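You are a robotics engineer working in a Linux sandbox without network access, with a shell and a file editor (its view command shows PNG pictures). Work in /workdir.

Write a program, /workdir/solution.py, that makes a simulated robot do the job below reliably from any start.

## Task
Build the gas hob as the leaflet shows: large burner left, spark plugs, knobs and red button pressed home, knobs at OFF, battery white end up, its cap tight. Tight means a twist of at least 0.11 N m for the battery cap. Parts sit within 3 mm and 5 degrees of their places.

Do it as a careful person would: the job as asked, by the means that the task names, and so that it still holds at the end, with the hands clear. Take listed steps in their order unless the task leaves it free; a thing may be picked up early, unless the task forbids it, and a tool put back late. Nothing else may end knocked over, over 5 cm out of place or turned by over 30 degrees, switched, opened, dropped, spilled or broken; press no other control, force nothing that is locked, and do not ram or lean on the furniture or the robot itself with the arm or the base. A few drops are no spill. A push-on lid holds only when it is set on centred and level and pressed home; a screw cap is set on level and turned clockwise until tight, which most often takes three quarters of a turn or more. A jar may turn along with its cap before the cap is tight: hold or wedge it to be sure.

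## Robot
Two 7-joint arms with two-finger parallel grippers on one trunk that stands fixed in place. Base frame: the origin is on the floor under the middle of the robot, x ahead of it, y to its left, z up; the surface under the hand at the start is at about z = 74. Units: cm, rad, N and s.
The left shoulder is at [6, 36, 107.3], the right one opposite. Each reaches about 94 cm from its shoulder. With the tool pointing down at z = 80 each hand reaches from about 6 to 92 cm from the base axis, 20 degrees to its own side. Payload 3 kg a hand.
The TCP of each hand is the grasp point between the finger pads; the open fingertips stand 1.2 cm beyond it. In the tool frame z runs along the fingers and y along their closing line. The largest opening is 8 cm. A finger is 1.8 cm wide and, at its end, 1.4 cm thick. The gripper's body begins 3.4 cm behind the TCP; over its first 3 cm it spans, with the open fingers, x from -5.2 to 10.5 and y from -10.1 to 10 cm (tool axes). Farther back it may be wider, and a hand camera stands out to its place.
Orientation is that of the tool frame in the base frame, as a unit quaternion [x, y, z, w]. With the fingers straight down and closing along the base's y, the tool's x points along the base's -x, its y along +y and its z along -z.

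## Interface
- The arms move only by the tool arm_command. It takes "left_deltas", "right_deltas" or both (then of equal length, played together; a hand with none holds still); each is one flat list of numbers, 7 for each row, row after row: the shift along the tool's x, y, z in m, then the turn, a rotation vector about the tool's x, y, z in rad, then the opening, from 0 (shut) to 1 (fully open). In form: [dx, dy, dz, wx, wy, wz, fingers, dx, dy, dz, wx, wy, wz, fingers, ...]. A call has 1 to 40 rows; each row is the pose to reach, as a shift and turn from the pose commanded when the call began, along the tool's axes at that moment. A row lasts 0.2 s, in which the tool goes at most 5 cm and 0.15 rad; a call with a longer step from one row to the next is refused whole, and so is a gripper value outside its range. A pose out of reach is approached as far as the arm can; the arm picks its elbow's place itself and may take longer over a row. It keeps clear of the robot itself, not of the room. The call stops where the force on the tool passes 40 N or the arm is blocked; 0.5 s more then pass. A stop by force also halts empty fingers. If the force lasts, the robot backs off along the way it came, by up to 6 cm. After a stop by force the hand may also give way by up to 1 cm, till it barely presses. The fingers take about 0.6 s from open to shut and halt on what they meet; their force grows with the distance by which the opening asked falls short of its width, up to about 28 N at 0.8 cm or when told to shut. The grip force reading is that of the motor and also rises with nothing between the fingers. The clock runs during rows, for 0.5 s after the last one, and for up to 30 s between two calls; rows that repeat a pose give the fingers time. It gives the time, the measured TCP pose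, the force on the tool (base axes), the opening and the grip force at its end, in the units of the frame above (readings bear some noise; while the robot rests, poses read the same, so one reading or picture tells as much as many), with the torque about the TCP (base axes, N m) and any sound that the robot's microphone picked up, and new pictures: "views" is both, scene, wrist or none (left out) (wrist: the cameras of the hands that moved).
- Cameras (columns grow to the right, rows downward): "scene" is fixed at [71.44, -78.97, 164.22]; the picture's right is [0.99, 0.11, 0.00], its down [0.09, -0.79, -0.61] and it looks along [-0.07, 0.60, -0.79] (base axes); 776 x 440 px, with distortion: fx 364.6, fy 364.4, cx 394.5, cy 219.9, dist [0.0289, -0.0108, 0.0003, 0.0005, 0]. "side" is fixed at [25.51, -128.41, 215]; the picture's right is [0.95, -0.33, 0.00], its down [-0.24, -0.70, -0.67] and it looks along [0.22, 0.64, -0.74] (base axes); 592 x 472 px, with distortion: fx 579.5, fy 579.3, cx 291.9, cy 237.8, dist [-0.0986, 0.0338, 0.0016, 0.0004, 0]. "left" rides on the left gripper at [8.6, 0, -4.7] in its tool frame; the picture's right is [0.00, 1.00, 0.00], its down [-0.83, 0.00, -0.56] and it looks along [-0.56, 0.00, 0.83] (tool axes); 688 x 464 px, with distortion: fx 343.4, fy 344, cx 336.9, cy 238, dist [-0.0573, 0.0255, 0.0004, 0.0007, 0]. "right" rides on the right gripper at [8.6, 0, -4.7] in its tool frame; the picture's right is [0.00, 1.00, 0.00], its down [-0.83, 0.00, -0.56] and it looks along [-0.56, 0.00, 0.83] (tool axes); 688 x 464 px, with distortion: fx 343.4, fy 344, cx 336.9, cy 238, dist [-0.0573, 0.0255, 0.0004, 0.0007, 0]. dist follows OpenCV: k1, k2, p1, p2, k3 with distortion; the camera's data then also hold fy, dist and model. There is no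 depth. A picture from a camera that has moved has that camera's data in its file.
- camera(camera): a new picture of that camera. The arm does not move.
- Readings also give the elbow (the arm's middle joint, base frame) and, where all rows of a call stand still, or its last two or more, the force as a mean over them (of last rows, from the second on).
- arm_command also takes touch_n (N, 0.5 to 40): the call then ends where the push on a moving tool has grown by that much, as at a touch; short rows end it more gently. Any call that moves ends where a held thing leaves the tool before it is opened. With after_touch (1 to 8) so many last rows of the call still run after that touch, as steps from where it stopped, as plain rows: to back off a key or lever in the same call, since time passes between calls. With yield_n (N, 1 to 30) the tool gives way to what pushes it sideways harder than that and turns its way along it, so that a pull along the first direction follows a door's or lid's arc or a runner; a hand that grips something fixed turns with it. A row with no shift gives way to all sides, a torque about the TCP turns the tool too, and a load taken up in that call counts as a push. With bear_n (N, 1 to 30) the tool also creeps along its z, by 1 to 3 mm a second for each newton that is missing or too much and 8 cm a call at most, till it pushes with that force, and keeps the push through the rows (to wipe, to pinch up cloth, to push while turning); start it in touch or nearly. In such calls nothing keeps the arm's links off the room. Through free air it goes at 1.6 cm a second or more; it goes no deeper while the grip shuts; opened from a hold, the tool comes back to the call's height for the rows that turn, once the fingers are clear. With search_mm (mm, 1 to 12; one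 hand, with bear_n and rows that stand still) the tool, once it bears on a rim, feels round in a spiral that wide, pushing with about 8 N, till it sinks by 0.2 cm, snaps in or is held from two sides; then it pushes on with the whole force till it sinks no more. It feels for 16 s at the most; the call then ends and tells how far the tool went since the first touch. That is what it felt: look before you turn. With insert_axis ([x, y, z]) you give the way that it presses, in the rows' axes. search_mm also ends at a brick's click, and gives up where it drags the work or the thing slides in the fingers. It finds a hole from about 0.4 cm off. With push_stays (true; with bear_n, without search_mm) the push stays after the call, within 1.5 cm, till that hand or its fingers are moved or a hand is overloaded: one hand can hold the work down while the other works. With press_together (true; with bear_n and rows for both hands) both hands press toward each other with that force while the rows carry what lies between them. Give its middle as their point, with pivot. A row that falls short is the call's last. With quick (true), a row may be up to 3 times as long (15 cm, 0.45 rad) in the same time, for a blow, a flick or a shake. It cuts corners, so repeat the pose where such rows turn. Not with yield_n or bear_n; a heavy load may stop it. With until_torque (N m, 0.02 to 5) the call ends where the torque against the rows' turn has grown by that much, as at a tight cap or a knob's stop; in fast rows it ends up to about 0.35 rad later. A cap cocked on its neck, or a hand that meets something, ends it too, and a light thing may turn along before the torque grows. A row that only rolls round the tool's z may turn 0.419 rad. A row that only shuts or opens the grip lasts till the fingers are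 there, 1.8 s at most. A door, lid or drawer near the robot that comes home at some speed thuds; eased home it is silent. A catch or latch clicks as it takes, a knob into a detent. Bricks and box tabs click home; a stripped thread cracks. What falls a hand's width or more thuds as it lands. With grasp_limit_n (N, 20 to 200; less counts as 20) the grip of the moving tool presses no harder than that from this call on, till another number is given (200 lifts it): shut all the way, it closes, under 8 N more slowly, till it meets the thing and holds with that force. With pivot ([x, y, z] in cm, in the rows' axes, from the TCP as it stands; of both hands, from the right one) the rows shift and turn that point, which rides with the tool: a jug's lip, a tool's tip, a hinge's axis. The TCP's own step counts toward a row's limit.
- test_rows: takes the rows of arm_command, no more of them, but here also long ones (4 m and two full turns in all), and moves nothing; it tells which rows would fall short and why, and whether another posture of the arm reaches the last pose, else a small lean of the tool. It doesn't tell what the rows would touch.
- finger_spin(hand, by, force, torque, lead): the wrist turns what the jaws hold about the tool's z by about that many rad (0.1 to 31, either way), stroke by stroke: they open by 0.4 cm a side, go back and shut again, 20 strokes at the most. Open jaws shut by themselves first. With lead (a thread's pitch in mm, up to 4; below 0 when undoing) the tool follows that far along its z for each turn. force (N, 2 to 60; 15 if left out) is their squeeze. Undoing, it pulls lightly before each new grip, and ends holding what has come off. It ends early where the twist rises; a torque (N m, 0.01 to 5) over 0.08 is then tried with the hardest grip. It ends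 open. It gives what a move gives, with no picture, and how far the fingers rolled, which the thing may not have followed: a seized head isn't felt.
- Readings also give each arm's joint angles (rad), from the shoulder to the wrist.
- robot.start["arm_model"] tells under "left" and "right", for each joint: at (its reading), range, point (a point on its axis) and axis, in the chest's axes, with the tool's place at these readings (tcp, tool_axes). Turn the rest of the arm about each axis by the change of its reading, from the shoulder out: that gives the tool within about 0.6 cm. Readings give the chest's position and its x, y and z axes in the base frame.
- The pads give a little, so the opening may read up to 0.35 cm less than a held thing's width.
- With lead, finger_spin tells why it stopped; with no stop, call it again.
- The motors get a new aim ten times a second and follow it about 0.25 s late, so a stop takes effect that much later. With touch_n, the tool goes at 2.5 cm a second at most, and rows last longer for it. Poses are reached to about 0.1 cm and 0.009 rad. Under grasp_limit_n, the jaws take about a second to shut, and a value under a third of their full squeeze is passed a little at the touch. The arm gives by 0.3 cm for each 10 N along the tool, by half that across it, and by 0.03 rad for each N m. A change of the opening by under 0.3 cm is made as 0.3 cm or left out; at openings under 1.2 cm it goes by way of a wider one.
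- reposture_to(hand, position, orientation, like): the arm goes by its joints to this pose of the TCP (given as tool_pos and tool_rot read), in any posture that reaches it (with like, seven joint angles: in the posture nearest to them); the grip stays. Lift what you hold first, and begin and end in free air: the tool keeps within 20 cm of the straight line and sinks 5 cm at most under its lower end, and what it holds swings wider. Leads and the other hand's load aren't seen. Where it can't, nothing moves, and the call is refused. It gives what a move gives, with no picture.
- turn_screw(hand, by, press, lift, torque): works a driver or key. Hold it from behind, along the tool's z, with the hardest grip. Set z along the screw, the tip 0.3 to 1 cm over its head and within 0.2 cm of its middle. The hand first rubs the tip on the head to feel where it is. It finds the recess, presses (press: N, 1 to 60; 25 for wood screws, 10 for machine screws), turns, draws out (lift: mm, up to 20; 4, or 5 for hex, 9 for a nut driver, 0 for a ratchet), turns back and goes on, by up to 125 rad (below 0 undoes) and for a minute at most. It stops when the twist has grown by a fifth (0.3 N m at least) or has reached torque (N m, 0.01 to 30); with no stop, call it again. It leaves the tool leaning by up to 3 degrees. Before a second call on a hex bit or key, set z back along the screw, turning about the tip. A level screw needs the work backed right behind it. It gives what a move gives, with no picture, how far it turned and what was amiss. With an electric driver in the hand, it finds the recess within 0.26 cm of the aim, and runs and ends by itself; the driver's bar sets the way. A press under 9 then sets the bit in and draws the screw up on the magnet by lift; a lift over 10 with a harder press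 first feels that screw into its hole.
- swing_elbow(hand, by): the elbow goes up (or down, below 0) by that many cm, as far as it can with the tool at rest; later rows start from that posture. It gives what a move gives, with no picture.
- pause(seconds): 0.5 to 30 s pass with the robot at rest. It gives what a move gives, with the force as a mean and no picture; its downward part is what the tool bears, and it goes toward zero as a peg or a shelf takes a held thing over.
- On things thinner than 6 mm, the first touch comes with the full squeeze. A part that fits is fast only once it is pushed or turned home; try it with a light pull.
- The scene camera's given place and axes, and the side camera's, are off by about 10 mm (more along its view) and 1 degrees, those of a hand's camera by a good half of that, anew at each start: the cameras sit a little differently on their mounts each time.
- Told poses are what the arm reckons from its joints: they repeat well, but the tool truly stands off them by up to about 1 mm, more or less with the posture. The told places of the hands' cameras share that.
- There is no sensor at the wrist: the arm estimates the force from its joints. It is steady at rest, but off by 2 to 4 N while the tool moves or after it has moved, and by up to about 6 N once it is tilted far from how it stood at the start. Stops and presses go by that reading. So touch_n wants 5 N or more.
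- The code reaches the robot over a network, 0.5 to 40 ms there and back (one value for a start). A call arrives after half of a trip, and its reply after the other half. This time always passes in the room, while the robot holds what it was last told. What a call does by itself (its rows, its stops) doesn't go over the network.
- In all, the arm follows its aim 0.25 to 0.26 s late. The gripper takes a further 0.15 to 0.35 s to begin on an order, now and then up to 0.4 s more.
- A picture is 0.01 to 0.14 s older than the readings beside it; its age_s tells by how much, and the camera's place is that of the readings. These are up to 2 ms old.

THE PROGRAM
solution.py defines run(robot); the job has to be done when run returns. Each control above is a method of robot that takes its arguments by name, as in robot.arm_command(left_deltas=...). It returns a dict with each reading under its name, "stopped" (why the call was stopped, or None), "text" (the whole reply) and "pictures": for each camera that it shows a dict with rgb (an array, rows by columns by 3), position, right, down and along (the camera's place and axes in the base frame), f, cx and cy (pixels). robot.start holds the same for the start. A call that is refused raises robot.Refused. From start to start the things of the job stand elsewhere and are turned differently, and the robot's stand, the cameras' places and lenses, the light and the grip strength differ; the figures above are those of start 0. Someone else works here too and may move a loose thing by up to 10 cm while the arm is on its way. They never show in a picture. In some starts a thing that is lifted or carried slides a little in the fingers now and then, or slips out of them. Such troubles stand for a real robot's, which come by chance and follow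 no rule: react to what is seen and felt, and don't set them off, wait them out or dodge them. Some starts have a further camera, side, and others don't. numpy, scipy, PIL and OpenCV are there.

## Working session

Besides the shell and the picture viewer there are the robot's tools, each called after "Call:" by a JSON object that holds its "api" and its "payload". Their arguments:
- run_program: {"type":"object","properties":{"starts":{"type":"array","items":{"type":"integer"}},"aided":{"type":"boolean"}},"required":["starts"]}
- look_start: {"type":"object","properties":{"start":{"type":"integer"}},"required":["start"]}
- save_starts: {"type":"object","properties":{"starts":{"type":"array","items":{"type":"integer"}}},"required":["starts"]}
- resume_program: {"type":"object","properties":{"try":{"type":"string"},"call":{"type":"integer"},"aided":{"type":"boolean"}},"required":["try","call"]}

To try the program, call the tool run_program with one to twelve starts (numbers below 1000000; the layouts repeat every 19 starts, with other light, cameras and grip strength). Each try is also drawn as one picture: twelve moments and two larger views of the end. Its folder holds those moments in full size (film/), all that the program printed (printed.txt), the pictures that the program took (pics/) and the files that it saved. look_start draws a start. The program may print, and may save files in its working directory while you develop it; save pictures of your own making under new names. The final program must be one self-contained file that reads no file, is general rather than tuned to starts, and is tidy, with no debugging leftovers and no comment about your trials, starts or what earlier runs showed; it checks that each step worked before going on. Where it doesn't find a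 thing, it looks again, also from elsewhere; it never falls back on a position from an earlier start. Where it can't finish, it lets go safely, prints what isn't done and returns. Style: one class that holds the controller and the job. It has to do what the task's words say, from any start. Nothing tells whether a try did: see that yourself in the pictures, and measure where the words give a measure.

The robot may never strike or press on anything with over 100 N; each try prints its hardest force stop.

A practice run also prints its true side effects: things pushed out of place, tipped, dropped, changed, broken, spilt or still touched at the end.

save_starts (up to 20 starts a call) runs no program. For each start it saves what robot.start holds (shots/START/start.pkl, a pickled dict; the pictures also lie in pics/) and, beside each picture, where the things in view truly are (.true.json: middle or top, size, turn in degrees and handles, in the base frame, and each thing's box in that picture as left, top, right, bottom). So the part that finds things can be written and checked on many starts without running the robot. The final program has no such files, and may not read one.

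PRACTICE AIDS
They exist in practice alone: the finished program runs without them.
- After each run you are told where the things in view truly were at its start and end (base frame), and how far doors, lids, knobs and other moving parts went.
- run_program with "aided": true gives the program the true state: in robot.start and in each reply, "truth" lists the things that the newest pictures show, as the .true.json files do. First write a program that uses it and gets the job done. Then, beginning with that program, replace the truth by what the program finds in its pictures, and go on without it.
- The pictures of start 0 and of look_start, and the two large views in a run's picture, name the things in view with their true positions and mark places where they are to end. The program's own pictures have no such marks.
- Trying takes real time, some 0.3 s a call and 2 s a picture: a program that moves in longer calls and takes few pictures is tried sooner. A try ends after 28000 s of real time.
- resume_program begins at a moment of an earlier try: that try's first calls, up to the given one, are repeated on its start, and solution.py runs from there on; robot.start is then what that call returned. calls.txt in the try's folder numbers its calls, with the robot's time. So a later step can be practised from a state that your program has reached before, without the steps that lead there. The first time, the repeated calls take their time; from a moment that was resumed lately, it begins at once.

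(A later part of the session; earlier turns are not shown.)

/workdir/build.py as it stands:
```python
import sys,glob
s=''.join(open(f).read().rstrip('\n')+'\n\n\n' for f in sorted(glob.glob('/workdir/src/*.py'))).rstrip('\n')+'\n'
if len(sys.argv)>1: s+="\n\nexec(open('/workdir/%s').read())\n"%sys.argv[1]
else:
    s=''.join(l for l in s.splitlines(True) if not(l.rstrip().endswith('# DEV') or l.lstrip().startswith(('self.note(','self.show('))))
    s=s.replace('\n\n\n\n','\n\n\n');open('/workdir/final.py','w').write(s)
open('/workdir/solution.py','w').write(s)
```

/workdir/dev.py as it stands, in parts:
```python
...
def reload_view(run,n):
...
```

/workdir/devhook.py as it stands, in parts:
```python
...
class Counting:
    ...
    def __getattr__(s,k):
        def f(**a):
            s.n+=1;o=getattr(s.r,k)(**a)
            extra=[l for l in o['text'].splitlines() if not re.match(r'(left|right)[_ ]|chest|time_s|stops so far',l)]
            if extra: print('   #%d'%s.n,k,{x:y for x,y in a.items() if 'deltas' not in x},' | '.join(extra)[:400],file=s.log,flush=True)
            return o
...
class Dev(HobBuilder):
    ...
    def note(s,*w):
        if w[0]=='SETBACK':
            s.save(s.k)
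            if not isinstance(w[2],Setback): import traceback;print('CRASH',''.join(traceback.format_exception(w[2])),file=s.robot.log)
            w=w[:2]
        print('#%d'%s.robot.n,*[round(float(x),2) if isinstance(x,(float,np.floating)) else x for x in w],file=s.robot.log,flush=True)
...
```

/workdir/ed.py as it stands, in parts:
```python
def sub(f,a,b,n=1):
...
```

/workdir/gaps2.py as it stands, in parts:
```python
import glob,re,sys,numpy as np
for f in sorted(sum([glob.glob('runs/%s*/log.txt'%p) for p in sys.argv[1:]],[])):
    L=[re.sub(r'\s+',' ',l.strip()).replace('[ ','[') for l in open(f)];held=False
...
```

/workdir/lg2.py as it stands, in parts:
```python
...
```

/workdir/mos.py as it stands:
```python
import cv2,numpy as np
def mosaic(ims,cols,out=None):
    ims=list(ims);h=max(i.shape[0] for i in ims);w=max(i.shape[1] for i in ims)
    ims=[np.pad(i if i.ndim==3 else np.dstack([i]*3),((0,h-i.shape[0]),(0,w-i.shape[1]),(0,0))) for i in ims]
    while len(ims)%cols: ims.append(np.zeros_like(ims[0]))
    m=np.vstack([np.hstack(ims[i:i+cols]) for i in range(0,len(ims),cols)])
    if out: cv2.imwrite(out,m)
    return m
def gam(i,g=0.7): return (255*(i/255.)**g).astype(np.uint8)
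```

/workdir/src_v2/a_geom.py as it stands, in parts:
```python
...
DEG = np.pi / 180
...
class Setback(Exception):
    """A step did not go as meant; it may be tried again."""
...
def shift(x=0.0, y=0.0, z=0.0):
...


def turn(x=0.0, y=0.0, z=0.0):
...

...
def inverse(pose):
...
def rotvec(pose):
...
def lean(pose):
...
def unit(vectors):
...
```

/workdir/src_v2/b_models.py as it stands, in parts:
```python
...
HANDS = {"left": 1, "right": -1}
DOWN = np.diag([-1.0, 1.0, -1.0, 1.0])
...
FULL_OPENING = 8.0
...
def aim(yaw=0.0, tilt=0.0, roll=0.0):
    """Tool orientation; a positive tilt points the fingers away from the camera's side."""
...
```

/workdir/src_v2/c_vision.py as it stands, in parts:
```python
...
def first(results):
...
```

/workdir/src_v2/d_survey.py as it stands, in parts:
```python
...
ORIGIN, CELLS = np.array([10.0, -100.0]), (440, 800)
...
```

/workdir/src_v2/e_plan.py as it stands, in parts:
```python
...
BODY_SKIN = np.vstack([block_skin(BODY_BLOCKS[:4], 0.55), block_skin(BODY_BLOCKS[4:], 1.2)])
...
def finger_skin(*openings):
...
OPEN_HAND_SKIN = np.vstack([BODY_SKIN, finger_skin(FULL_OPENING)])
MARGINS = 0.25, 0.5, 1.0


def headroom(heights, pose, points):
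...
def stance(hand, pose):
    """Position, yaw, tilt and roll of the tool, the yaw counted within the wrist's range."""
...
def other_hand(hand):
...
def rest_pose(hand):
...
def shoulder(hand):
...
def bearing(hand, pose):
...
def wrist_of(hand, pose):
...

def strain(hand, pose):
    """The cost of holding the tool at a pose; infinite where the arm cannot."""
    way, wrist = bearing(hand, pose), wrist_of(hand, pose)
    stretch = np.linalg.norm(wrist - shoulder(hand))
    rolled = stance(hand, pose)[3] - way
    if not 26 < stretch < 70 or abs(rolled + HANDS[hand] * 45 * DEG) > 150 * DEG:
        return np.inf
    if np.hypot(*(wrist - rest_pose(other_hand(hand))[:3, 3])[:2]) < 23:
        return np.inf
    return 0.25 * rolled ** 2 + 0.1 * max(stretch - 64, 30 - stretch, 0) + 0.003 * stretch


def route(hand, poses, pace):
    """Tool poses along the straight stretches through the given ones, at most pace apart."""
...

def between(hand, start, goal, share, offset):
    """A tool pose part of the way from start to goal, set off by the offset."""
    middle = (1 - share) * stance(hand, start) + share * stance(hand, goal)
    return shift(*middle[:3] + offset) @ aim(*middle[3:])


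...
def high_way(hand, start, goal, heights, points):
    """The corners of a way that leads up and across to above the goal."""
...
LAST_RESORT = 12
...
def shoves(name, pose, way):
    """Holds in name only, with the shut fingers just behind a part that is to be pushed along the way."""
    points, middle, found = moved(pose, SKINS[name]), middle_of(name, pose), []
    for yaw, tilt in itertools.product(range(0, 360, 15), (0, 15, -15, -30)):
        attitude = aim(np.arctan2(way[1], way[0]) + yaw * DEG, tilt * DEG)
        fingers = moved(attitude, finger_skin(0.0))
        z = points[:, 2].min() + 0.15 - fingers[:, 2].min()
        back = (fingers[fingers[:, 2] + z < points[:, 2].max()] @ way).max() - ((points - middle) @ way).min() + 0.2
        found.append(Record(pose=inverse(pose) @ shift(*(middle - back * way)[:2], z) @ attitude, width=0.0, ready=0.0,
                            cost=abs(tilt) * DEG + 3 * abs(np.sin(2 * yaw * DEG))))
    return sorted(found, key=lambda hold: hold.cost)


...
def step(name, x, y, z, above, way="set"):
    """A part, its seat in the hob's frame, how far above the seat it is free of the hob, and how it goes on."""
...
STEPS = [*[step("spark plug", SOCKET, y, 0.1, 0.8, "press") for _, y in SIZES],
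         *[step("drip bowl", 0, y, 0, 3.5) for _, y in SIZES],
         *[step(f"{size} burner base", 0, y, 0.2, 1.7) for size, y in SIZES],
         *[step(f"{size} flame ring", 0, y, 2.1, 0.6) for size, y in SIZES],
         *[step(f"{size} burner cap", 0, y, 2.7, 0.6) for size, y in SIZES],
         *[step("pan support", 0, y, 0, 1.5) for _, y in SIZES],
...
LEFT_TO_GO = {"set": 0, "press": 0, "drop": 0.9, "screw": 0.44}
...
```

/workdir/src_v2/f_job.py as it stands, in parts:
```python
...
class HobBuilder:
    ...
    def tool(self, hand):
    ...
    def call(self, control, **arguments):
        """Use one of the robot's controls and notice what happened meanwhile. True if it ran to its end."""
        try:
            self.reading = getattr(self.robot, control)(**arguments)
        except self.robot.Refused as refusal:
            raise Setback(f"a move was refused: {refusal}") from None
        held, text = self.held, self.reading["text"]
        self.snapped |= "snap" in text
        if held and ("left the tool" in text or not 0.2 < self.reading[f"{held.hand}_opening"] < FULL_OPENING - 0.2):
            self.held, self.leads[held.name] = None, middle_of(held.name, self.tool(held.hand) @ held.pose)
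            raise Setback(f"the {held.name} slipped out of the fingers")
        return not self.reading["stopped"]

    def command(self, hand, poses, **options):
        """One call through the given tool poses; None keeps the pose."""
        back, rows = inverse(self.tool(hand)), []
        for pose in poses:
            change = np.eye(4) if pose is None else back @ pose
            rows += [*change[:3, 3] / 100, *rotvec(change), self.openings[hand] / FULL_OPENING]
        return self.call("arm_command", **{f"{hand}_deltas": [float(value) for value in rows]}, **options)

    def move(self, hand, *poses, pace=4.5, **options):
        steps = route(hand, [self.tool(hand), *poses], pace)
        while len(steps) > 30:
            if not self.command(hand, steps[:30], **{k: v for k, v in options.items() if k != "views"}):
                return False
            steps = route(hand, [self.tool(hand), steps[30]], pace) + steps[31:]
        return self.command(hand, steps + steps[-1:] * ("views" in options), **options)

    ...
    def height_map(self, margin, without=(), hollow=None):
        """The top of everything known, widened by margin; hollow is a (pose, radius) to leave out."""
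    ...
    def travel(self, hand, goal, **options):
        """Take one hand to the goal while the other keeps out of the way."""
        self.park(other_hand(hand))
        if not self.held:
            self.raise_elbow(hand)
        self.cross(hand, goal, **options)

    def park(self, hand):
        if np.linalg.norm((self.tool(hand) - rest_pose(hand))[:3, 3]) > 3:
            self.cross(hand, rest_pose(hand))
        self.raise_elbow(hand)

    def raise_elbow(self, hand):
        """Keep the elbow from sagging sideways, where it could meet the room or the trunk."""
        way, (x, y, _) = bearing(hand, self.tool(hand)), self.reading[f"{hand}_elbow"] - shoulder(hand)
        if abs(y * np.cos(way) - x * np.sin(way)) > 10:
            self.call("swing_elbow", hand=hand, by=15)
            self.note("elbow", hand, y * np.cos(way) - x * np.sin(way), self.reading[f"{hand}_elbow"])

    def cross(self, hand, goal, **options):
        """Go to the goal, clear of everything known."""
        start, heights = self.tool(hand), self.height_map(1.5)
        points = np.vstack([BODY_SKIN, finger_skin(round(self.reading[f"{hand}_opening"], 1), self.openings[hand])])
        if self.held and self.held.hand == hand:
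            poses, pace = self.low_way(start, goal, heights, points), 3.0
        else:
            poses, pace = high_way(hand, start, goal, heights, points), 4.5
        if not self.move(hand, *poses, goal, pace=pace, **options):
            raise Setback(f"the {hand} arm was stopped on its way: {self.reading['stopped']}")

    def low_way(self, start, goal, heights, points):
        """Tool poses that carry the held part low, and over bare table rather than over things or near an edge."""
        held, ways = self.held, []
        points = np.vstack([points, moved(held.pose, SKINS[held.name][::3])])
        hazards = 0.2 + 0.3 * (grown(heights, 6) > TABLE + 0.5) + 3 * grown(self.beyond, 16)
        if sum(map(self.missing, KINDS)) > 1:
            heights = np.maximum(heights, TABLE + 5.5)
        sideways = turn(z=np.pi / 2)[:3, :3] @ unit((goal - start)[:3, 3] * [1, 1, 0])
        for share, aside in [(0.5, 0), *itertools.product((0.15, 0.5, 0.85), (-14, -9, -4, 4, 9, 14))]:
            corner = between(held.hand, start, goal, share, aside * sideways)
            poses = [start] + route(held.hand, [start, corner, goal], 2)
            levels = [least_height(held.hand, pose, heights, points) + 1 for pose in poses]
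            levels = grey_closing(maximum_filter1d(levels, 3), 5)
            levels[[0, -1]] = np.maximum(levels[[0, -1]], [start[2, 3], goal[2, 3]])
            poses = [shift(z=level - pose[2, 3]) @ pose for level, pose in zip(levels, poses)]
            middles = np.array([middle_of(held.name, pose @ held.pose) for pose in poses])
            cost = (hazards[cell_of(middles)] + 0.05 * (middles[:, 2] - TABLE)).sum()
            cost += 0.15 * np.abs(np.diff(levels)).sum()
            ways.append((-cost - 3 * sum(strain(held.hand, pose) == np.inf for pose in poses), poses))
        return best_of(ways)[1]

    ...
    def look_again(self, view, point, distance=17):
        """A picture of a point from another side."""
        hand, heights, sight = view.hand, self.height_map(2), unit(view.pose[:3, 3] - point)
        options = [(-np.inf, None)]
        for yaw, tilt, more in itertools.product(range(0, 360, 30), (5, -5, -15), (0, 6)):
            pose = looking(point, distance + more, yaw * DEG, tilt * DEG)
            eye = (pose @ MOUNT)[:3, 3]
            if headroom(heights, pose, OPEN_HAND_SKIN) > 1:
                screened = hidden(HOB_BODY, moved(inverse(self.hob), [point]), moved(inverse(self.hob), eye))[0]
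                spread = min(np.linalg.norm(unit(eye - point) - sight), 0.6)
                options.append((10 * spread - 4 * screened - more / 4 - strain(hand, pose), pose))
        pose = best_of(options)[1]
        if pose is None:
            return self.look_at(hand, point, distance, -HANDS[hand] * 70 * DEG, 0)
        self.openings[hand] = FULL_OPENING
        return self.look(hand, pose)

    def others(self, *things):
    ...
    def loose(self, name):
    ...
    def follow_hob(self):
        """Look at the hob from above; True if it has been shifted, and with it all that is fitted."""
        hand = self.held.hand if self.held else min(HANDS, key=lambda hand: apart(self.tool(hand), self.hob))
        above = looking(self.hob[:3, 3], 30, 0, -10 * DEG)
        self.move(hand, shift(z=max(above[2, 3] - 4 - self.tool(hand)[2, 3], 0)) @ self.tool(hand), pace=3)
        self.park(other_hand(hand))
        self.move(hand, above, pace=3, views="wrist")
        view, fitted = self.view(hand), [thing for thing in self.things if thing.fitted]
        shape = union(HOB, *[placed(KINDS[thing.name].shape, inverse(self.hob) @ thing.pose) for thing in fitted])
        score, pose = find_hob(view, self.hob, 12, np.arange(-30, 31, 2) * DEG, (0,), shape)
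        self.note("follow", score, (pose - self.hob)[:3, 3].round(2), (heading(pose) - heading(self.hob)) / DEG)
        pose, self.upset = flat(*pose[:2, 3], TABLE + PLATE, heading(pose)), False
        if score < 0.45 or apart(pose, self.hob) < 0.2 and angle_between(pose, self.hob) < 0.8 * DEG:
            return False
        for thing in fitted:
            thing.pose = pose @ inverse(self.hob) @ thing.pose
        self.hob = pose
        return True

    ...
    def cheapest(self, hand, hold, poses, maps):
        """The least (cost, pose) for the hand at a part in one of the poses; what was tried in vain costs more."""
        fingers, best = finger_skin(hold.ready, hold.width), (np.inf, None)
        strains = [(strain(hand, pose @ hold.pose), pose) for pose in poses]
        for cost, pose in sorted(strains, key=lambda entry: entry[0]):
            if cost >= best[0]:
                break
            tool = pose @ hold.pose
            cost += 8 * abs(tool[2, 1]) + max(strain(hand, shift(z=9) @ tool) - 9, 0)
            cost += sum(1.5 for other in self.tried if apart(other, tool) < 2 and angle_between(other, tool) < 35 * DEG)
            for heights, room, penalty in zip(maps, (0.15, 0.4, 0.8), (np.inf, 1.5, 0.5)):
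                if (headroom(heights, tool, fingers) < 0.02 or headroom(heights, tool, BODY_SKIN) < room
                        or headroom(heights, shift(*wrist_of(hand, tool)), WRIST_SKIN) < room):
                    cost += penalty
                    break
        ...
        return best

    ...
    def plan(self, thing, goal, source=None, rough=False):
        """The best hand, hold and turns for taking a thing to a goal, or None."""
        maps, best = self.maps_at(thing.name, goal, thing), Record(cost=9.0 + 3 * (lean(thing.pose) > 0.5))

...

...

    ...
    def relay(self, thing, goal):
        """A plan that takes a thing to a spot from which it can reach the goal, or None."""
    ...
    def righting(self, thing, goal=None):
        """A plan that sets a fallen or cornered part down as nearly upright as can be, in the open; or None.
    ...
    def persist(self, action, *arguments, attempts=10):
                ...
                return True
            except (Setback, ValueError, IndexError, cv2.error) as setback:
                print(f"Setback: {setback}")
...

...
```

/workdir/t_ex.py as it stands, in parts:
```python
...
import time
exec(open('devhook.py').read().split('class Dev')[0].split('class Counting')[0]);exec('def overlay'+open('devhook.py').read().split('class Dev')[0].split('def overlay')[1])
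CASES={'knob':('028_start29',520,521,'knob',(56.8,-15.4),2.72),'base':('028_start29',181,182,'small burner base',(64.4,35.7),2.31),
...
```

```bash
cd /workdir && cat ed.py && python3 - <<'E'
from ed import *
sub('e_plan.py','''def strain(hand, pose):
    """The cost of holding the tool at a pose; infinite where the arm cannot."""''','''def awkwardness(hand, pose):
    """Grows as the tool leans out in line with the forearm, where the elbow swings wide or the wrist flips over."""
    x, y, z = wrist_of(hand, pose) - shoulder(hand)
    stretch = np.linalg.norm([x, y, z])
    forearm = np.arctan2(z, np.hypot(x, y)) - np.arccos(min((stretch ** 2 + 476) / (78.6 * stretch), 1)) - 0.21
    out, side, down = (turn(z=-bearing(hand, pose)) @ pose)[:3, 2]
    bend = np.pi / 2 + forearm - np.arctan2(out, -down)
    return max(0.25 - bend, 0) * (3 + 30 * min(abs(side), 0.3))


def strain(hand, pose):
    """The cost of holding the tool at a pose; infinite where the arm cannot."""''')
E
cat > t_awk.py <<'E'
import glob,pickle,re,collections
from dev import *
np.set_printoptions(suppress=True,linewidth=220,precision=2)
out=[]
for d in sorted(glob.glob('runs/03[467]*')+glob.glob('runs/02[47]*')):
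    for l in open(d+'/log.txt'):
        m=re.match(r'#(\d+) plan (.*) (left|right) (\S+) \[(.*)\] \[(.*)\]',l)
        if m:
            P=[]
            for t in m[5],m[6]:
                s=np.array(t.split(),float);P.append(shift(*s[:3])@aim(*s[3:]*DEG))
            a=[awkwardness(m[3],p) for p in P];mid=max(awkwardness(m[3],p) for p in route(m[3],[shift(z=3)@p for p in P],3))
            out.append((max(a),mid,d[5:],m[1],m[2],m[3],np.array(a),m[5],m[6]))
A=np.array([o[0] for o in out]);print(len(A),[(t,int((A>t).sum())) for t in (0,.5,1,1.5,2,3,4)])
for o in sorted(out,key=lambda o:-o[0])[:34]: print(o[2],o[3],o[4],o[5][0],o[6],round(o[1],1),re.sub(r'\.? +',' ',o[7]),'|',re.sub(r'\.? +',' ',o[8]))
E
python3 t_awk.py
```

```text
def sub(f,a,b,n=1):
    p='/workdir/src/'+f;s=open(p).read();assert s.count(a)>=1,(f,a);assert n!=1 or s.count(a)==1,('many',f,a);open(p,'w').write(s.replace(a,b))
def between(f,a,b,new):
    p='/workdir/src/'+f;s=open(p).read();i=s.index(a);j=s.index(b,i) if b else len(s);open(p,'w').write(s[:i]+new+s[j:])
380 [(0, 168), (0.5, 93), (1, 47), (1.5, 24), (2, 22), (3, 14), (4, 13)]
037_start42 334 knob l [12.94  0.44] 11.1  46 18 76 -178 -40 0. |  48 -19 84 -178 -40 0.
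034_start36 366 knob r [9.54 4.74] 8.0  50 -31 76 -22 30 0. |  56 -14 84 -0 30 0.
034_start36 532 battery cap r [8.75 8.49] 8.8  54 -42 76 180 -46 0. | 56 -5 82 -0 45 -0.
037_start44 298 battery l [0.   8.56] 8.0  57 38 76 -62 -42 0. | 62 5 82 2 49 -0.
027_start27 90 small burner base l [5.89 0.  ] 4.7  46 35 76 -45 20 -0. |  70 -18 83 -47 20 0.
037_start46 107 small burner base l [5.89 0.  ] 4.7  46 35 76 -45 20 0. |  70 -18 83 -46 20 0.
034_start37 1052 battery cap l [2.55 5.3 ] 5.2  40 -34 76 -241 -46 -0. |  52 -10 82 -4 44 -0.
037_start42 252 knob l [4.43 4.67] 4.3 41 7 76 9 20 0. |  46 18 76 -75 20 0.
036_start39 252 knob r [4.65 3.79] 4.9  56 -28 76 0 30 0. | 59 -9 84 -5 30 0.
037_start43 262 knob l [2.92 4.54] 3.9  42 1 76 -30 20 0. | 42 10 76 15 20 0.
034_start37 1038 battery cap r [4.12 0.  ] 3.8  44 -29 76 79 25 -0. |  41 -35 77 -60 -65 -0.
034_start36 353 knob r [4.11 3.39] 2.9  50 -23 76 -5 20 0. |  58 -34 76 30 20 0.
037_start44 280 battery l [4.04 0.  ] 2.8 57 14 76 -3 25 0. |  56 39 75 -150 0 0.
034_start36 622 red button l [3.35 0.  ] 2.4  43 40 76 -69 20 -0. |  55 41 77 30 -65 0.
037_start45 257 knob r [2.72 2.56] 5.5  50 -13 76 93 30 0. | 58 -2 84 -5 30 0.
037_start44 98 large burner base r [2.45 0.  ] 2.1  56 -46 76 -21 20 0. | 72 14 83 32 20 0.
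027_start27 146 small burner cap l [2.34 0.  ] 1.9 54 31 76 0 20 0. |  70 -18 84 -47 20 0.
037_start42 206 bezel r [2.34 0.03] 1.7  46 -34 75 30 10 0. | 48 -1 82 17 10 0.
036_start38 258 knob r [0.99 2.19] 1.9 62 -9 76 29 20 0. |  60 -20 76 -30 20 0.
024_start25 133 large burner cap r [2.08 0.  ] 1.7  63 -37 76 -15 20 -0. | 72 14 84 32 20 -0.
037_start44 151 large burner cap r [2.08 0.  ] 1.7  63 -37 76 -15 20 0. | 72 14 84 32 20 0.
034_start36 640 red button l [2.05 0.  ] 1.2 53 38 76 5 20 0. |  57 47 78 -60 -70 0.
034_start37 1019 battery cap l [1.67 1.06] 0.8  42 -23 76 -33 25 0. |  41 -30 77 -180 -60 -0.
034_start36 264 bezel l [1.5 0. ] 1.2 45 35 75 -0 10 0. |  57 4 82 -15 10 0.
034_start36 248 bezel r [1.48 0.  ] 0.8  49 -16 75 -0 10 0. | 57 4 82 15 10 0.
036_start39 180 bezel l [1.45 0.  ] 1.0 48 40 75 -0 10 0. |  61 8 82 -20 10 0.
024_start25 83 large burner base r [1.41 0.  ] 1.4  57 -50 76 -15 20 -0. | 72 14 83 32 20 -0.
037_start44 85 large burner base r [1.41 0.  ] 1.4  57 -50 76 -15 20 0. | 72 14 83 32 20 0.
036_start40 238 knob l [1.41 0.  ] 0.4  41 8 76 -159 -10 0. |  56 -6 83 6 -10 0.
034_start36 659 red button l [0.  1.4] 1.2  56 48 76 -61 -46 -0. | 64 40 75 0 20 0.
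027_start27 185 bezel r [1.39 0.  ] 0.8  43 -17 75 30 10 0. | 60 0 82 13 10 0.
036_start40 195 bezel r [1.36 0.  ] 0.9 41 -8 75 30 10 0. | 54 12 82 21 10 0.
034_start37 594 bezel r [1.35 0.44] 0.9 44 -5 75 5 10 0. |  52 -19 82 11 10 0.
027_start28 129 large burner cap r [1.35 0.  ] 1.0  50 -42 75 -15 10 0. | 69 14 84 44 10 0.
```

```bash
cd /workdir && python3 - <<'E'
from ed import *
sub('f_job.py','''        try:
            self.reading = getattr(self.robot, control)(**arguments)
        except self.robot.Refused as refusal:
            raise Setback(f"a move was refused: {refusal}") from None
        held, text''','''        self.reading = getattr(self.robot, control)(**arguments)
        held, text''')
sub('f_job.py','''            except (Setback, ValueError, IndexError, cv2.error) as setback:''','''            except (Setback, self.robot.Refused, ValueError, IndexError, cv2.error) as setback:''')
between('f_job.py','''    def command(self, hand, poses, **options):''','''    def move(self, hand''','''    def rows(self, hand, poses):
        """The argument that takes a hand through the given tool poses; None keeps the pose."""
        back, rows = inverse(self.tool(hand)), []
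        for pose in poses:
            change = np.eye(4) if pose is None else back @ pose
            rows += [*change[:3, 3] / 100, *rotvec(change), self.openings[hand] / FULL_OPENING]
        return {f"{hand}_deltas": [float(value) for value in rows]}

    def command(self, hand, poses, **options):
        return self.call("arm_command", **self.rows(hand, poses), **options)

    def reaches(self, hand, *poses):
        """True if the arm can follow a way through the poses from the posture that it now has."""
        steps = route(hand, [self.tool(hand), *poses], 4.5)
        return "fall short" not in self.robot.test_rows(**self.rows(hand, steps[::-len(steps) // 40][::-1]))["text"]

''')
between('f_job.py','''    def park(self, hand):''','''    def low_way(self''','''    def park(self, hand):
        for _ in range(3):
            if np.linalg.norm((self.tool(hand) - rest_pose(hand))[:3, 3]) < 3:
                return self.mind_posture(hand)
            self.cross(hand, rest_pose(hand))
        raise Setback(f"the {hand} arm does not get out of the way")

    def mind_posture(self, hand):
        """Keep the arm from staying wound up, and its elbow from sagging toward the room or the trunk."""
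        if np.abs(self.reading[f"{hand}_joint angles"][0:5:2]).max() > 1.9:
            self.unwind(hand)
        way, (x, y, _) = bearing(hand, self.tool(hand)), self.reading[f"{hand}_elbow"] - shoulder(hand)
        if abs(y * np.cos(way) - x * np.sin(way)) > 10:
            self.call("swing_elbow", hand=hand, by=15)
            self.note("elbow", hand, y * np.cos(way) - x * np.sin(way), self.reading[f"{hand}_elbow"])

    def rise(self, hand, height):
        self.move(hand, shift(z=max(height - self.tool(hand)[2, 3], 0)) @ self.tool(hand), pace=3)

    def unwind(self, hand):
        """Rise into free air and go by the joints to a plain posture, the fingers pointing down."""
        self.note("UNWIND", hand, self.reading[f"{hand}_tool_pos"], self.reading[f"{hand}_joint angles"])
        self.rise(hand, 98)
        position = [float(value) for value in (0.6 * self.tool(hand) + 0.4 * rest_pose(hand))[:3, 3]]
        self.call("reposture_to", hand=hand, position=position, orientation=[0, 1, 0, 0], like=PLAIN_POSTURE)

    def cross(self, hand, goal, **options):
        """Go to the goal, clear of everything known."""
        carrying = self.held and self.held.hand == hand
        poses = self.way_to(hand, goal, carrying)
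        if not self.reaches(hand, *poses):
            self.unwind(hand)
            poses = self.way_to(hand, goal, carrying)
            if carrying and not self.reaches(hand, *poses):
                self.tried.append(goal)
                raise Setback(f"the {hand} arm cannot carry the {self.held.name} there")
        if not self.move(hand, *poses, pace=3.0 if carrying else 4.5, **options):
            raise Setback(f"the {hand} arm was stopped on its way: {self.reading['stopped']}")

    def way_to(self, hand, goal, carrying):
        start, heights = self.tool(hand), self.height_map(1.5)
        points = np.vstack([BODY_SKIN, finger_skin(round(self.reading[f"{hand}_opening"], 1), self.openings[hand])])
        if carrying:
            return self.low_way(start, goal, heights, points) + [goal]
        return high_way(hand, start, goal, heights, points) + [goal]

''')
sub('f_job.py','''            self.raise_elbow(hand)
        self.cross''','''            self.mind_posture(hand)
        self.cross''')
sub('f_job.py','''        self.move(hand, shift(z=max(above[2, 3] - 4 - self.tool(hand)[2, 3], 0)) @ self.tool(hand), pace=3)
        self.park(other_hand(hand))
''','''        self.rise(hand, above[2, 3] - 4)
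        self.park(other_hand(hand))
        if not self.reaches(hand, above):
            self.unwind(hand)
''')
sub('f_job.py','''        for share, aside in [(0.5, 0), *itertools.product((0.15, 0.5, 0.85), (-14, -9, -4, 4, 9, 14))]:
            corner = between(held.hand, start, goal, share, aside * sideways)
''','''        bends = [(0.5, 0), *itertools.product((0.15, 0.5, 0.85), (-14, -9, -4, 4, 9, 14))]
        for (share, aside), leaning in itertools.product(bends, (1, 0) if lean(goal @ DOWN) > 15 * DEG else (1,)):
            corner = between(held.hand, start, goal, share, aside * sideways, leaning)
''')
sub('f_job.py','''            cost += 0.15 * np.abs(np.diff(levels)).sum()
''','''            cost += 0.15 * np.abs(np.diff(levels)).sum()
            cost += 0.5 * sum(max(awkwardness(held.hand, pose) - 1, 0) for pose in poses)
''')
sub('e_plan.py','''def between(hand, start, goal, share, offset):
    """A tool pose part of the way from start to goal, set off by the offset."""
    middle = (1 - share) * stance(hand, start) + share * stance(hand, goal)
    return shift(*middle[:3] + offset) @ aim(*middle[3:])''','''def between(hand, start, goal, share, offset, leaning=1):
    """A tool pose part of the way from start to goal, set off by the offset; upright if leaning is 0."""
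    middle = (1 - share) * stance(hand, start) + share * stance(hand, goal)
    return shift(*middle[:3] + offset) @ aim(middle[3], *leaning * middle[4:])''')
sub('f_job.py','''            cost += 8 * abs(tool[2, 1]) + max(strain(hand, shift(z=9) @ tool) - 9, 0)
''','''            cost += 8 * abs(tool[2, 1]) + max(strain(hand, shift(z=9) @ tool) - 9, 0)
            cost += (0.3 if hold.fixed or hold.cost >= LAST_RESORT else 2) * awkwardness(hand, tool)
''')
sub('e_plan.py','''width=0.0, ready=0.0,
                            cost=abs(tilt)''','''width=0.0, ready=0.0,
                            fixed=True, cost=abs(tilt)''')
sub('f_job.py','''Record(cost=9.0 + 3 * (lean(thing.pose) > 0.5))''','''Record(cost=9.0 + 5 * (lean(thing.pose) > 0.5))''')
sub('f_job.py','''                options.append((10 * spread - 4 * screened - more / 4 - strain(hand, pose), pose))''','''                effort = more / 4 + strain(hand, pose) + awkwardness(hand, pose)
                options.append((10 * spread - 4 * screened - effort, pose))''')
sub('e_plan.py','''MARGINS = 0.25, 0.5, 1.0
''','''MARGINS = 0.25, 0.5, 1.0
PLAIN_POSTURE = [0.0, 0.0, 0.0, 2.2, 0.0, 1.1, 0.0]
''')
s=open('devhook.py').read()
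s=s.replace("chest|time_s|stops so far","chest|time_s|stops so far|every row is in")
s=s.replace("not re.match(r'(left|right)[_ ]|chest","not re.match(r'(left|right)(_| (?!hand would))|chest")
s=s.replace("if not isinstance(w[2],Setback):","if not isinstance(w[2],(Setback,s.robot.Refused)):")
open('devhook.py','w').write(s)
E
grep -n "raise_elbow\|def lean\|^DOWN" src/*.py; grep -n "re.match" devhook.py
cat > t_replan.py <<'E'
import glob,pickle,re,sys,time
from dev import *
np.set_printoptions(suppress=True,linewidth=220,precision=2)
def load(f):
    n,k,t,pos,st=pickle.load(open(f,'rb'));b=HobBuilder(Record(start={}))
    for x in('bare','beyond'): st[x]=np.unpackbits(st[x]).reshape(CELLS).astype(bool if x=='bare' else np.uint8)
    b.__dict__.update(st);b.note=lambda *a:None;b.tried=[];return b,k
def S(p): return '%s %.1f a=%s %s | %s'%(p.hand[0],p.cost,np.array([awkwardness(p.hand,q@p.hold.pose) for q in(p.source,p.goal)]),*[' '.join('%.0f'%v for v in stance(p.hand,q@p.hold.pose)*[1,1,1,57.3,57.3,57.3]) for q in(p.source,p.goal)])
if __name__=='__main__':
  for c in sys.argv[1:]:
    run,n=c.split(':');b,k=load(glob.glob('runs/%s*/ckpt_%03d.pkl'%(run,int(n)))[0]);step=STEPS[k];t=time.time()
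    goal=shift(z=LEFT_TO_GO[step.way])@b.hob@step.seat;things=b.loose(step.name)
    plans=list(filter(None,(b.plan(t,goal) for t in things)))
    if plans: print(c,step.name,'DIRECT',S(min(plans,key=lambda p:p.cost)),round(time.time()-t))
    else:
        p=first(b.relay(t,goal) for t in things)
        print(c,step.name,*(('RELAY',S(p),'then',S(b.plan(p.thing,goal,p.goal))) if p else ('NONE',)),round(time.time()-t))
E
python3 t_replan.py 037_start46:107 037_start42:252 037_start42:233 037_start45:257 036_start39:252 037_start43:262 037_start42:206 036_start38:258 037_start44:151 027_start27:146 037_start44:85 036_start40:238
```

```text
src/a_geom.py:66:def lean(pose):
src/b_models.py:4:DOWN = np.diag([-1.0, 1.0, -1.0, 1.0])
10:            extra=[l for l in o['text'].splitlines() if not re.match(r'(left|right)(_| (?!hand would))|chest|time_s|stops so far|every row is in',l)]
037_start46:107 small burner base DIRECT l 3.7 a=[0. 0.] 46 35 76 -105 20 0 | 70 -18 83 -46 20 0 0
037_start42:252 knob RELAY r 4.6 a=[0.12 0.  ] 41 7 76 159 -20 0 | 46 18 76 120 -20 0 then r 0.8 a=[0. 0.] 46 18 76 45 0 0 | 49 -19 83 2 0 0 2
037_start42:233 knob DIRECT l 6.0 a=[0.  0.9] 40 -20 76 35 20 0 | 48 -1 84 2 20 0 0
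037_start45:257 knob RELAY l 4.8 a=[0. 0.] 50 -12 75 -12 10 0 | 58 -22 75 -60 10 0 then r 0.5 a=[0. 0.] 58 -22 76 45 0 0 | 58 -3 83 -5 0 0 2Traceback (most recent call last):
  File "/workdir/t_replan.py", line 11, in <module>
    run,n=c.split(':');b,k=load(glob.glob('runs/%s*/ckpt_%03d.pkl'%(run,int(n)))[0]);step=STEPS[k];t=time.time()
                                ~~~~~~~~~~~~~~~~~~~~~~~~~~~~~~~~~~~~~~~~~~~~~~~~^^^
IndexError: list index out of range
```

```bash
cd /workdir && cat > t_routes.py <<'E'
from t_replan import *
from multiprocessing import Pool
def chain(b,p):
    h=p.hand;grasp,seat=p.source@p.hold.pose,p.goal@p.hold.pose
    heights=b.height_map(1.5);pts=np.vstack([BODY_SKIN,finger_skin(p.hold.ready)])
    a=high_way(h,rest_pose(h),shift(z=9)@grasp,heights,pts)
    things=b.things;b.things=b.others(p.thing);b.held=Record(name=p.thing.name,hand=h,hold=p.hold,pose=inverse(p.hold.pose))
    c=b.low_way(shift(z=2)@grasp,shift(z=2.5)@seat,b.height_map(1.5),pts);b.held=None;b.things=things
    e=high_way(h,shift(z=8)@seat,rest_pose(h),heights,pts)
    k=len(c)//14+1
    return h,[*a[1:],shift(z=9)@grasp,shift(z=4.5)@grasp,grasp,*c[::k],shift(z=2.5)@seat,seat,*e,rest_pose(h)],max(awkwardness(h,q) for q in c),S(p)
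def one(f):
    b,k=load(f)
    if k>=len(STEPS) or b.held: return []
    step=STEPS[k];goal=shift(z=LEFT_TO_GO[step.way])@b.hob@step.seat;things=b.loose(step.name)
    if not things: return []
    plans=list(filter(None,(b.plan(t,goal) for t in things)))
    if plans: return [(f,step.name,'direct',*chain(b,min(plans,key=lambda p:p.cost)))]
    p=first(b.relay(t,goal) for t in things if lean(t.pose)<.5);tag='relay'
    if not p: p=first(b.righting(t,goal) for t in things);tag='righting'
    return [(f,step.name,tag,*chain(b,p))] if p else [(f,step.name,'none',None,None,0,'')]
if __name__=='__main__':
    files=sorted(f for r in sys.argv[1:] for f in glob.glob('runs/%s*/ckpt_*.pkl'%r))
    with Pool(2) as P: R=sum(P.map(one,files,4),[])
    pickle.dump(R,open('routes.pkl','wb'))
    import collections;print(len(files),collections.Counter(r[2] for r in R));print(collections.Counter(r[1] for r in R if r[2]!='direct'))
    print(np.percentile([r[5] for r in R],[50,75,90,95,99,100]))
    for r in R:
        if r[2]=='none' or r[5]>2.5: print(r[0][5:],r[1],r[2],round(r[5],1),r[6])
E
export OMP_NUM_THREADS=1; time python3 t_routes.py 027 036 037 034
```

```text
323 Counter({'direct': 244, 'relay': 15, 'none': 2})
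Counter({'knob': 11, 'small burner base': 2, 'bezel': 1, 'small burner cap': 1, 'pan support': 1, 'small flame ring': 1})
[0.   0.   0.22 0.5  0.99 1.47]
034_start36/ckpt_276.pkl bezel none 0 
037_start45/ckpt_118.pkl small flame ring none 0 
real	1m58.015s
user	3m46.443s
sys	0m5.909s
```

```bash
cd /workdir && python3 lg2.py 037_start45 118 141 '=====|plan |SETBACK'; python3 lg2.py 034_start36 276 300 '=====|plan |SETBACK|examined'; python3 - <<'E'
import pickle
for r in pickle.load(open('routes.pkl','rb')):
    if r[2]=='relay': print(r[0][5:],r[1],r[6])
E
cat > x_routes.py <<'E'
log=open('x.txt','w')
for h in HANDS: b.move(h,shift(z=6)@b.tool(h),rest_pose(h))
for h in HANDS: b.call('reposture_to',hand=h,position=[float(v) for v in rest_pose(h)[:3,3]],orientation=[0,1,0,0],like=PLAIN_POSTURE)
bad=0
for f,name,tag,h,poses,a,s in pickle.load(open('/workdir/routes.pkl','rb')):
    if not h: continue
    dense=route(h,[b.tool(h),*poses],4.5);rows=dense[::-len(dense)//40][::-1]
    try: t=robot.test_rows(**b.rows(h,rows))['text']
    except robot.Refused as e: t='REFUSED '+str(e)
    if 'every row' not in t: print(f[5:],name,tag,s,'::',len(rows),t,file=log,flush=True)
print('done',file=log,flush=True)
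E
echo '{"early":"x_routes.py"}' > cfg.json; python3 build.py devhook.py
```

```text
#118 ===== 7 small flame ring wall 413
#118 plan pan support right 0.34 65 -24 80 3 0 0 73 -46 80 -0 0 0
#131 plan small flame ring right 16.32 79 -19 76 75 20 0 67 -26 76 -0 20 0
#276 ===== 13 bezel wall 927
#276 plan knob right 2.44 45 -7 75 4 0 0 52 -36 75 -90 0 0
#291 examined knob 52.5 -35.8 74.8 2.09 71.81 |0.84 72 52.2 -35.8 75.2 1 125 145 293 |0.42 -164 52 -35.7 75.6 101 2 586 217
#291 plan battery left 0.25 40 -3 79 -43 0 0 48 14 79 -30 0 0
027_start27/ckpt_224.pkl knob r 2.5 a=[0. 0.] 50 -19 75 10 -10 0 | 52 -36 75 -60 -10 0
034_start36/ckpt_332.pkl knob l 4.6 a=[0. 0.] 50 -23 76 -5 20 0 | 48 -14 76 30 20 0
034_start36/ckpt_353.pkl knob r 7.5 a=[1.6 0. ] 50 -24 75 40 10 0 | 58 -34 75 75 10 0
036_start38/ckpt_091.pkl small burner base l 0.4 a=[0. 0.] 65 47 76 -30 0 0 | 60 20 76 -15 0 0
036_start38/ckpt_160.pkl small burner cap l 0.4 a=[0. 0.] 79 38 75 15 0 0 | 60 20 75 -15 0 0
036_start38/ckpt_258.pkl knob l 4.3 a=[0. 0.] 62 -9 76 29 20 0 | 60 -20 76 -30 20 0
036_start39/ckpt_224.pkl knob l 4.5 a=[0. 0.] 51 -15 76 4 20 0 | 56 -28 76 -75 20 0
037_start41/ckpt_093.pkl small burner base l 0.6 a=[0. 0.] 81 36 76 -0 0 0 | 56 18 76 -15 0 0
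037_start41/ckpt_197.pkl pan support l 0.3 a=[0. 0.] 71 20 80 -9 0 0 | 55 34 80 -0 0 0
037_start42/ckpt_252.pkl knob r 4.6 a=[0.12 0.  ] 41 7 76 159 -20 0 | 46 18 76 120 -20 0
037_start42/ckpt_336.pkl knob l 2.3 a=[0.25 0.  ] 46 18 75 -44 0 0 | 58 20 75 -45 0 0
037_start42/ckpt_340.pkl knob l 2.3 a=[0.25 0.  ] 46 18 75 -45 0 0 | 58 20 75 -45 0 0
037_start43/ckpt_230.pkl knob r 4.8 a=[0.77 0.35] 37 -19 75 59 0 0 | 48 -38 75 -45 0 0
037_start43/ckpt_262.pkl knob r 4.2 a=[0. 0.] 43 1 75 -0 0 0 | 42 10 75 -0 0 0
037_start45/ckpt_257.pkl knob l 4.8 a=[0. 0.] 50 -12 75 -12 10 0 | 58 -22 75 -60 10 0
```

Call:
{"api": "run_program", "payload": {"starts": [46], "aided": true}}

```text
start 46: the program ran to its end; ended at 16 s after 263 calls; force stops 0; side effects: none; picture: runs/039_start46/film.png
truly, at the start (base frame, cm): gas hob middle [69.0, -8.9, 78.2], turned -91.0 degrees; drip bowl middle [52.8, 21.0, 74.7], turned -95.0 degrees; large burner base middle [41.4, -55.2, 75.2], turned -29.0 degrees; large flame ring middle [61.1, 42.7, 74.5], turned 128.0 degrees; large burner cap middle [49.7, -58.0, 74.6], turned -3.0 degrees; pan support middle [77.5, 21.3, 76.7], turned -79.0 degrees; knob bezel middle [38.5, 16.9, 74.4], turned -32.0 degrees; drip bowl middle [49.2, -38.2, 74.7], turned -14.0 degrees; small burner base middle [45.8, 35.1, 75.2], turned -94.0 degrees; small flame ring middle [72.5, -54.6, 74.5], turned 155.0 degrees; small burner cap middle [54.2, 31.5, 74.6], turned -163.0 degrees; pan support middle [69.8, -40.9, 76.7], turned -157.0 degrees; knob bezel middle [42.9, -17.3, 74.4], turned 6.0 degrees; igniter battery middle [50.3, 6.3, 76.5], turned -97.0 degrees; spark plug middle [50.9, -3.4, 76.1], turned -83.0 degrees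; hob knob middle [41.6, -2.2, 75.2], turned 86.0 degrees
truly, at the end (base frame, cm): gas hob middle [69.0, -8.9, 78.2], turned -91.0 degrees; drip bowl middle [52.8, 21.0, 74.7], turned -95.0 degrees; large burner base middle [41.4, -55.2, 75.2], turned -29.0 degrees; large flame ring middle [61.1, 42.7, 74.5], turned 128.0 degrees; large burner cap middle [49.7, -58.0, 74.6], turned -3.0 degrees; pan support middle [77.5, 21.3, 76.7], turned -79.0 degrees; knob bezel middle [38.5, 16.9, 74.4], turned -32.0 degrees; drip bowl middle [49.2, -38.2, 74.7], turned -14.0 degrees; small burner base middle [45.8, 35.1, 75.2], turned -94.0 degrees; small flame ring middle [72.5, -54.6, 74.5], turned 155.0 degrees; small burner cap middle [54.2, 31.5, 74.6], turned -163.0 degrees; pan support middle [69.8, -40.9, 76.7], turned -157.0 degrees; knob bezel middle [42.9, -17.3, 74.4], turned 6.0 degrees; igniter battery middle [50.3, 6.3, 76.5], turned -97.0 degrees; spark plug middle [50.9, -3.4, 76.1], turned -83.0 degrees; hob knob middle [41.6, -2.2, 75.2], turned 86.0 degrees
```

```bash
cd /workdir && cut -c1-330 $(ls -d runs/* | tail -1)/x.txt | head -30
```

```text
036_start40/ckpt_238.pkl knob direct r 2.7 a=[0. 0.] 41 8 76 21 0 0 | 56 -6 83 186 0 0 :: 36 right hand would fall short: row 22, 23, 24 (row 22: joint 7 at its end (1 is at the shoulder); short by 0.2 cm and 0.733 rad; another posture of the arm reaches the last pose)
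037_start41/ckpt_173.pkl small burner cap direct r 6.8 a=[0. 0.] 55 33 76 225 -30 0 | 75 -24 85 -51 -30 0 :: 31 right hand would fall short: row 10, 11, 12, 13, 14, 15, 16 (row 10: joint 7 at its end (1 is at the shoulder); short by 1.2 cm and 0.96 rad; another posture of the arm reaches the last pose)
done
```

```bash
cd /workdir && python3 - <<'E'
from ed import *
sub('f_job.py','''        back, rows = inverse(self.tool(hand)), []
        for pose in poses:
            change = np.eye(4) if pose is None else back @ pose
            rows += [*change[:3, 3] / 100, *rotvec(change), self.openings[hand] / FULL_OPENING]
''','''        back, rows, turned = inverse(self.tool(hand)), [], np.zeros(3)
        for pose in poses:
            change = np.eye(4) if pose is None else back @ pose
            ways = rotvec(change), rotvec(change) - 2 * np.pi * unit(rotvec(change))
            turned = min(ways, key=lambda way: np.linalg.norm(way - turned))
            rows += [*change[:3, 3] / 100, *turned, self.openings[hand] / FULL_OPENING]
''')
E
grep -n "def unit" -A3 src/a_geom.py; grep -n "def support_of" -B1 -A28 src/*.py; grep -n "def note_edges" -A22 src/*.py; cat > t_v.py <<'E'
from dev import *
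ims=[]
for n in sys.argv[2:]:
    b,v=reload_view(sys.argv[1],int(n));ims.append(cv2.resize(gam(v.raw,.7),None,fx=.8,fy=.8))
cv2.imwrite('v/a.png',mosaic(ims,2))
E
python3 t_v.py 037_start42 266 267 270 271; ls runs/037_start42 | grep view_2[67]
```

```text
86:def unit(vectors):
87-    return vectors / np.maximum(np.linalg.norm(vectors, axis=-1, keepdims=True), 1e-9)
88-
89-
src/d_survey.py-187-
src/d_survey.py:188:def support_of(view, name, pose, others):
src/d_survey.py-189-    """The picture's evidence for a thing: its edges that show, less those that lack and those that cross it."""
src/d_survey.py-190-    shape = KINDS[name].shape
src/d_survey.py-191-    _, _, pixels, normals = expected(view, shape, pose, others)
src/d_survey.py-192-    offset, contrast = nearest_edges(view, pixels, normals, 1.2)
src/d_survey.py-193-    shown = contrast * np.exp(-offset ** 4) - 0.4
src/d_survey.py-194-    weights = 1 / np.maximum(np.exp(-((pixels[:, None] - pixels) ** 2).sum(axis=2) / 4).sum(axis=1) / 1.3, 1)
src/d_survey.py-195-    shown[view.known[tuple(np.rint(pixels[:, ::-1]).astype(int).T)] & (shown > 0)] = 0
src/d_survey.py-196-    inner = cv2.erode(silhouette(view, shape, pose), np.ones((5, 5))) * view.clear > 0
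src/d_survey.py-197-    stray = np.argwhere(inner & view.edges & (traced(view, [(shape, pose)], 2) == 0))[:, ::-1]
src/d_survey.py-198-    if len(stray):
src/d_survey.py-199-        depth = moved(inverse(view.pose), middle_of(name, pose))[2]
src/d_survey.py-200-        stray = stray[unscreened(view, view.pose[:3, 3] + depth * rays(view, stray), others)]
src/d_survey.py-201-    return shown @ weights, len(stray), weights.sum()
src/d_survey.py-202-
src/d_survey.py-203-
src/d_survey.py-204-def fallen_guesses(view, name, centre, radius, levels):
src/d_survey.py-205-    """Distinct poses in which one picture may show a fallen thing, whose middle is near one of the levels."""
src/d_survey.py-206-    sort, found, guesses = KINDS[name], [], []
src/d_survey.py-207-    scale = view.lens[0, 0] / np.linalg.norm(centre - view.pose[:3, 3])
src/d_survey.py-208-    tinted = grown((view.tints == TINTS[sort.tint]).astype(np.uint8), (1.5 if name == "battery" else 0.4) * scale)
src/d_survey.py-209-    unexplained = altered(view, clear=view.clear * tinted * ~view.known)
src/d_survey.py-210-    for z in levels:
src/d_survey.py-211-        trials = [(sort.shape, shift(*centre[:2], z) @ attitude) for attitude in attitudes(name)]
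src/d_survey.py-212-        found += scan(unexplained, np.r_[centre[:2], z], radius, trials, 1.0, keep=1 + (radius > 4))
src/d_survey.py-213-    for _, pose in sorted(found, key=lambda entry: -entry[0]):
src/d_survey.py-214-        near = [other for other in guesses if np.hypot(*(middle_of(name, pose) - middle_of(name, other))[:2]) < 1.5]
src/d_survey.py-215-        novel = len(near) < 16 and not any(alike(name, pose, other, 0.12 * sort.tumble) for other in near)
src/d_survey.py-216-        if novel and len(guesses) < 48:
src/d_survey.py:180:def note_edges(view, hob, others):
src/d_survey.py-181-    """Note the picture's strong edges and those that the known things account for."""
src/d_survey.py-182-    light = np.log(view.rgb + 50) * 3000
src/d_survey.py-183-    slopes = (cv2.Sobel(light, cv2.CV_32F, a, b, scale=1 / 8).astype(np.int16) for a, b in ((1, 0), (0, 1)))
src/d_survey.py-184-    view.edges = cv2.Canny(*slopes, 90, 150, L2gradient=True) > 0
src/d_survey.py-185-    view.known = (traced(view, others, 1) | traced(view, [(HOB_EDGES, hob)], 2)) > 0
src/d_survey.py-186-
src/d_survey.py-187-
src/d_survey.py-188-def support_of(view, name, pose, others):
src/d_survey.py-189-    """The picture's evidence for a thing: its edges that show, less those that lack and those that cross it."""
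src/d_survey.py-190-    shape = KINDS[name].shape
src/d_survey.py-191-    _, _, pixels, normals = expected(view, shape, pose, others)
src/d_survey.py-192-    offset, contrast = nearest_edges(view, pixels, normals, 1.2)
src/d_survey.py-193-    shown = contrast * np.exp(-offset ** 4) - 0.4
src/d_survey.py-194-    weights = 1 / np.maximum(np.exp(-((pixels[:, None] - pixels) ** 2).sum(axis=2) / 4).sum(axis=1) / 1.3, 1)
src/d_survey.py-195-    shown[view.known[tuple(np.rint(pixels[:, ::-1]).astype(int).T)] & (shown > 0)] = 0
src/d_survey.py-196-    inner = cv2.erode(silhouette(view, shape, pose), np.ones((5, 5))) * view.clear > 0
src/d_survey.py-197-    stray = np.argwhere(inner & view.edges & (traced(view, [(shape, pose)], 2) == 0))[:, ::-1]
src/d_survey.py-198-    if len(stray):
src/d_survey.py-199-        depth = moved(inverse(view.pose), middle_of(name, pose))[2]
src/d_survey.py-200-        stray = stray[unscreened(view, view.pose[:3, 3] + depth * rays(view, stray), others)]
src/d_survey.py-201-    return shown @ weights, len(stray), weights.sum()
src/d_survey.py-202-
view_264.pkl
view_265.pkl
view_266.pkl
view_267.pkl
view_268.pkl
view_269.pkl
view_270.pkl
view_271.pkl
view_272.pkl
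view_273.pkl
view_274.pkl
view_275.pkl
view_277.pkl
view_279.pkl
```

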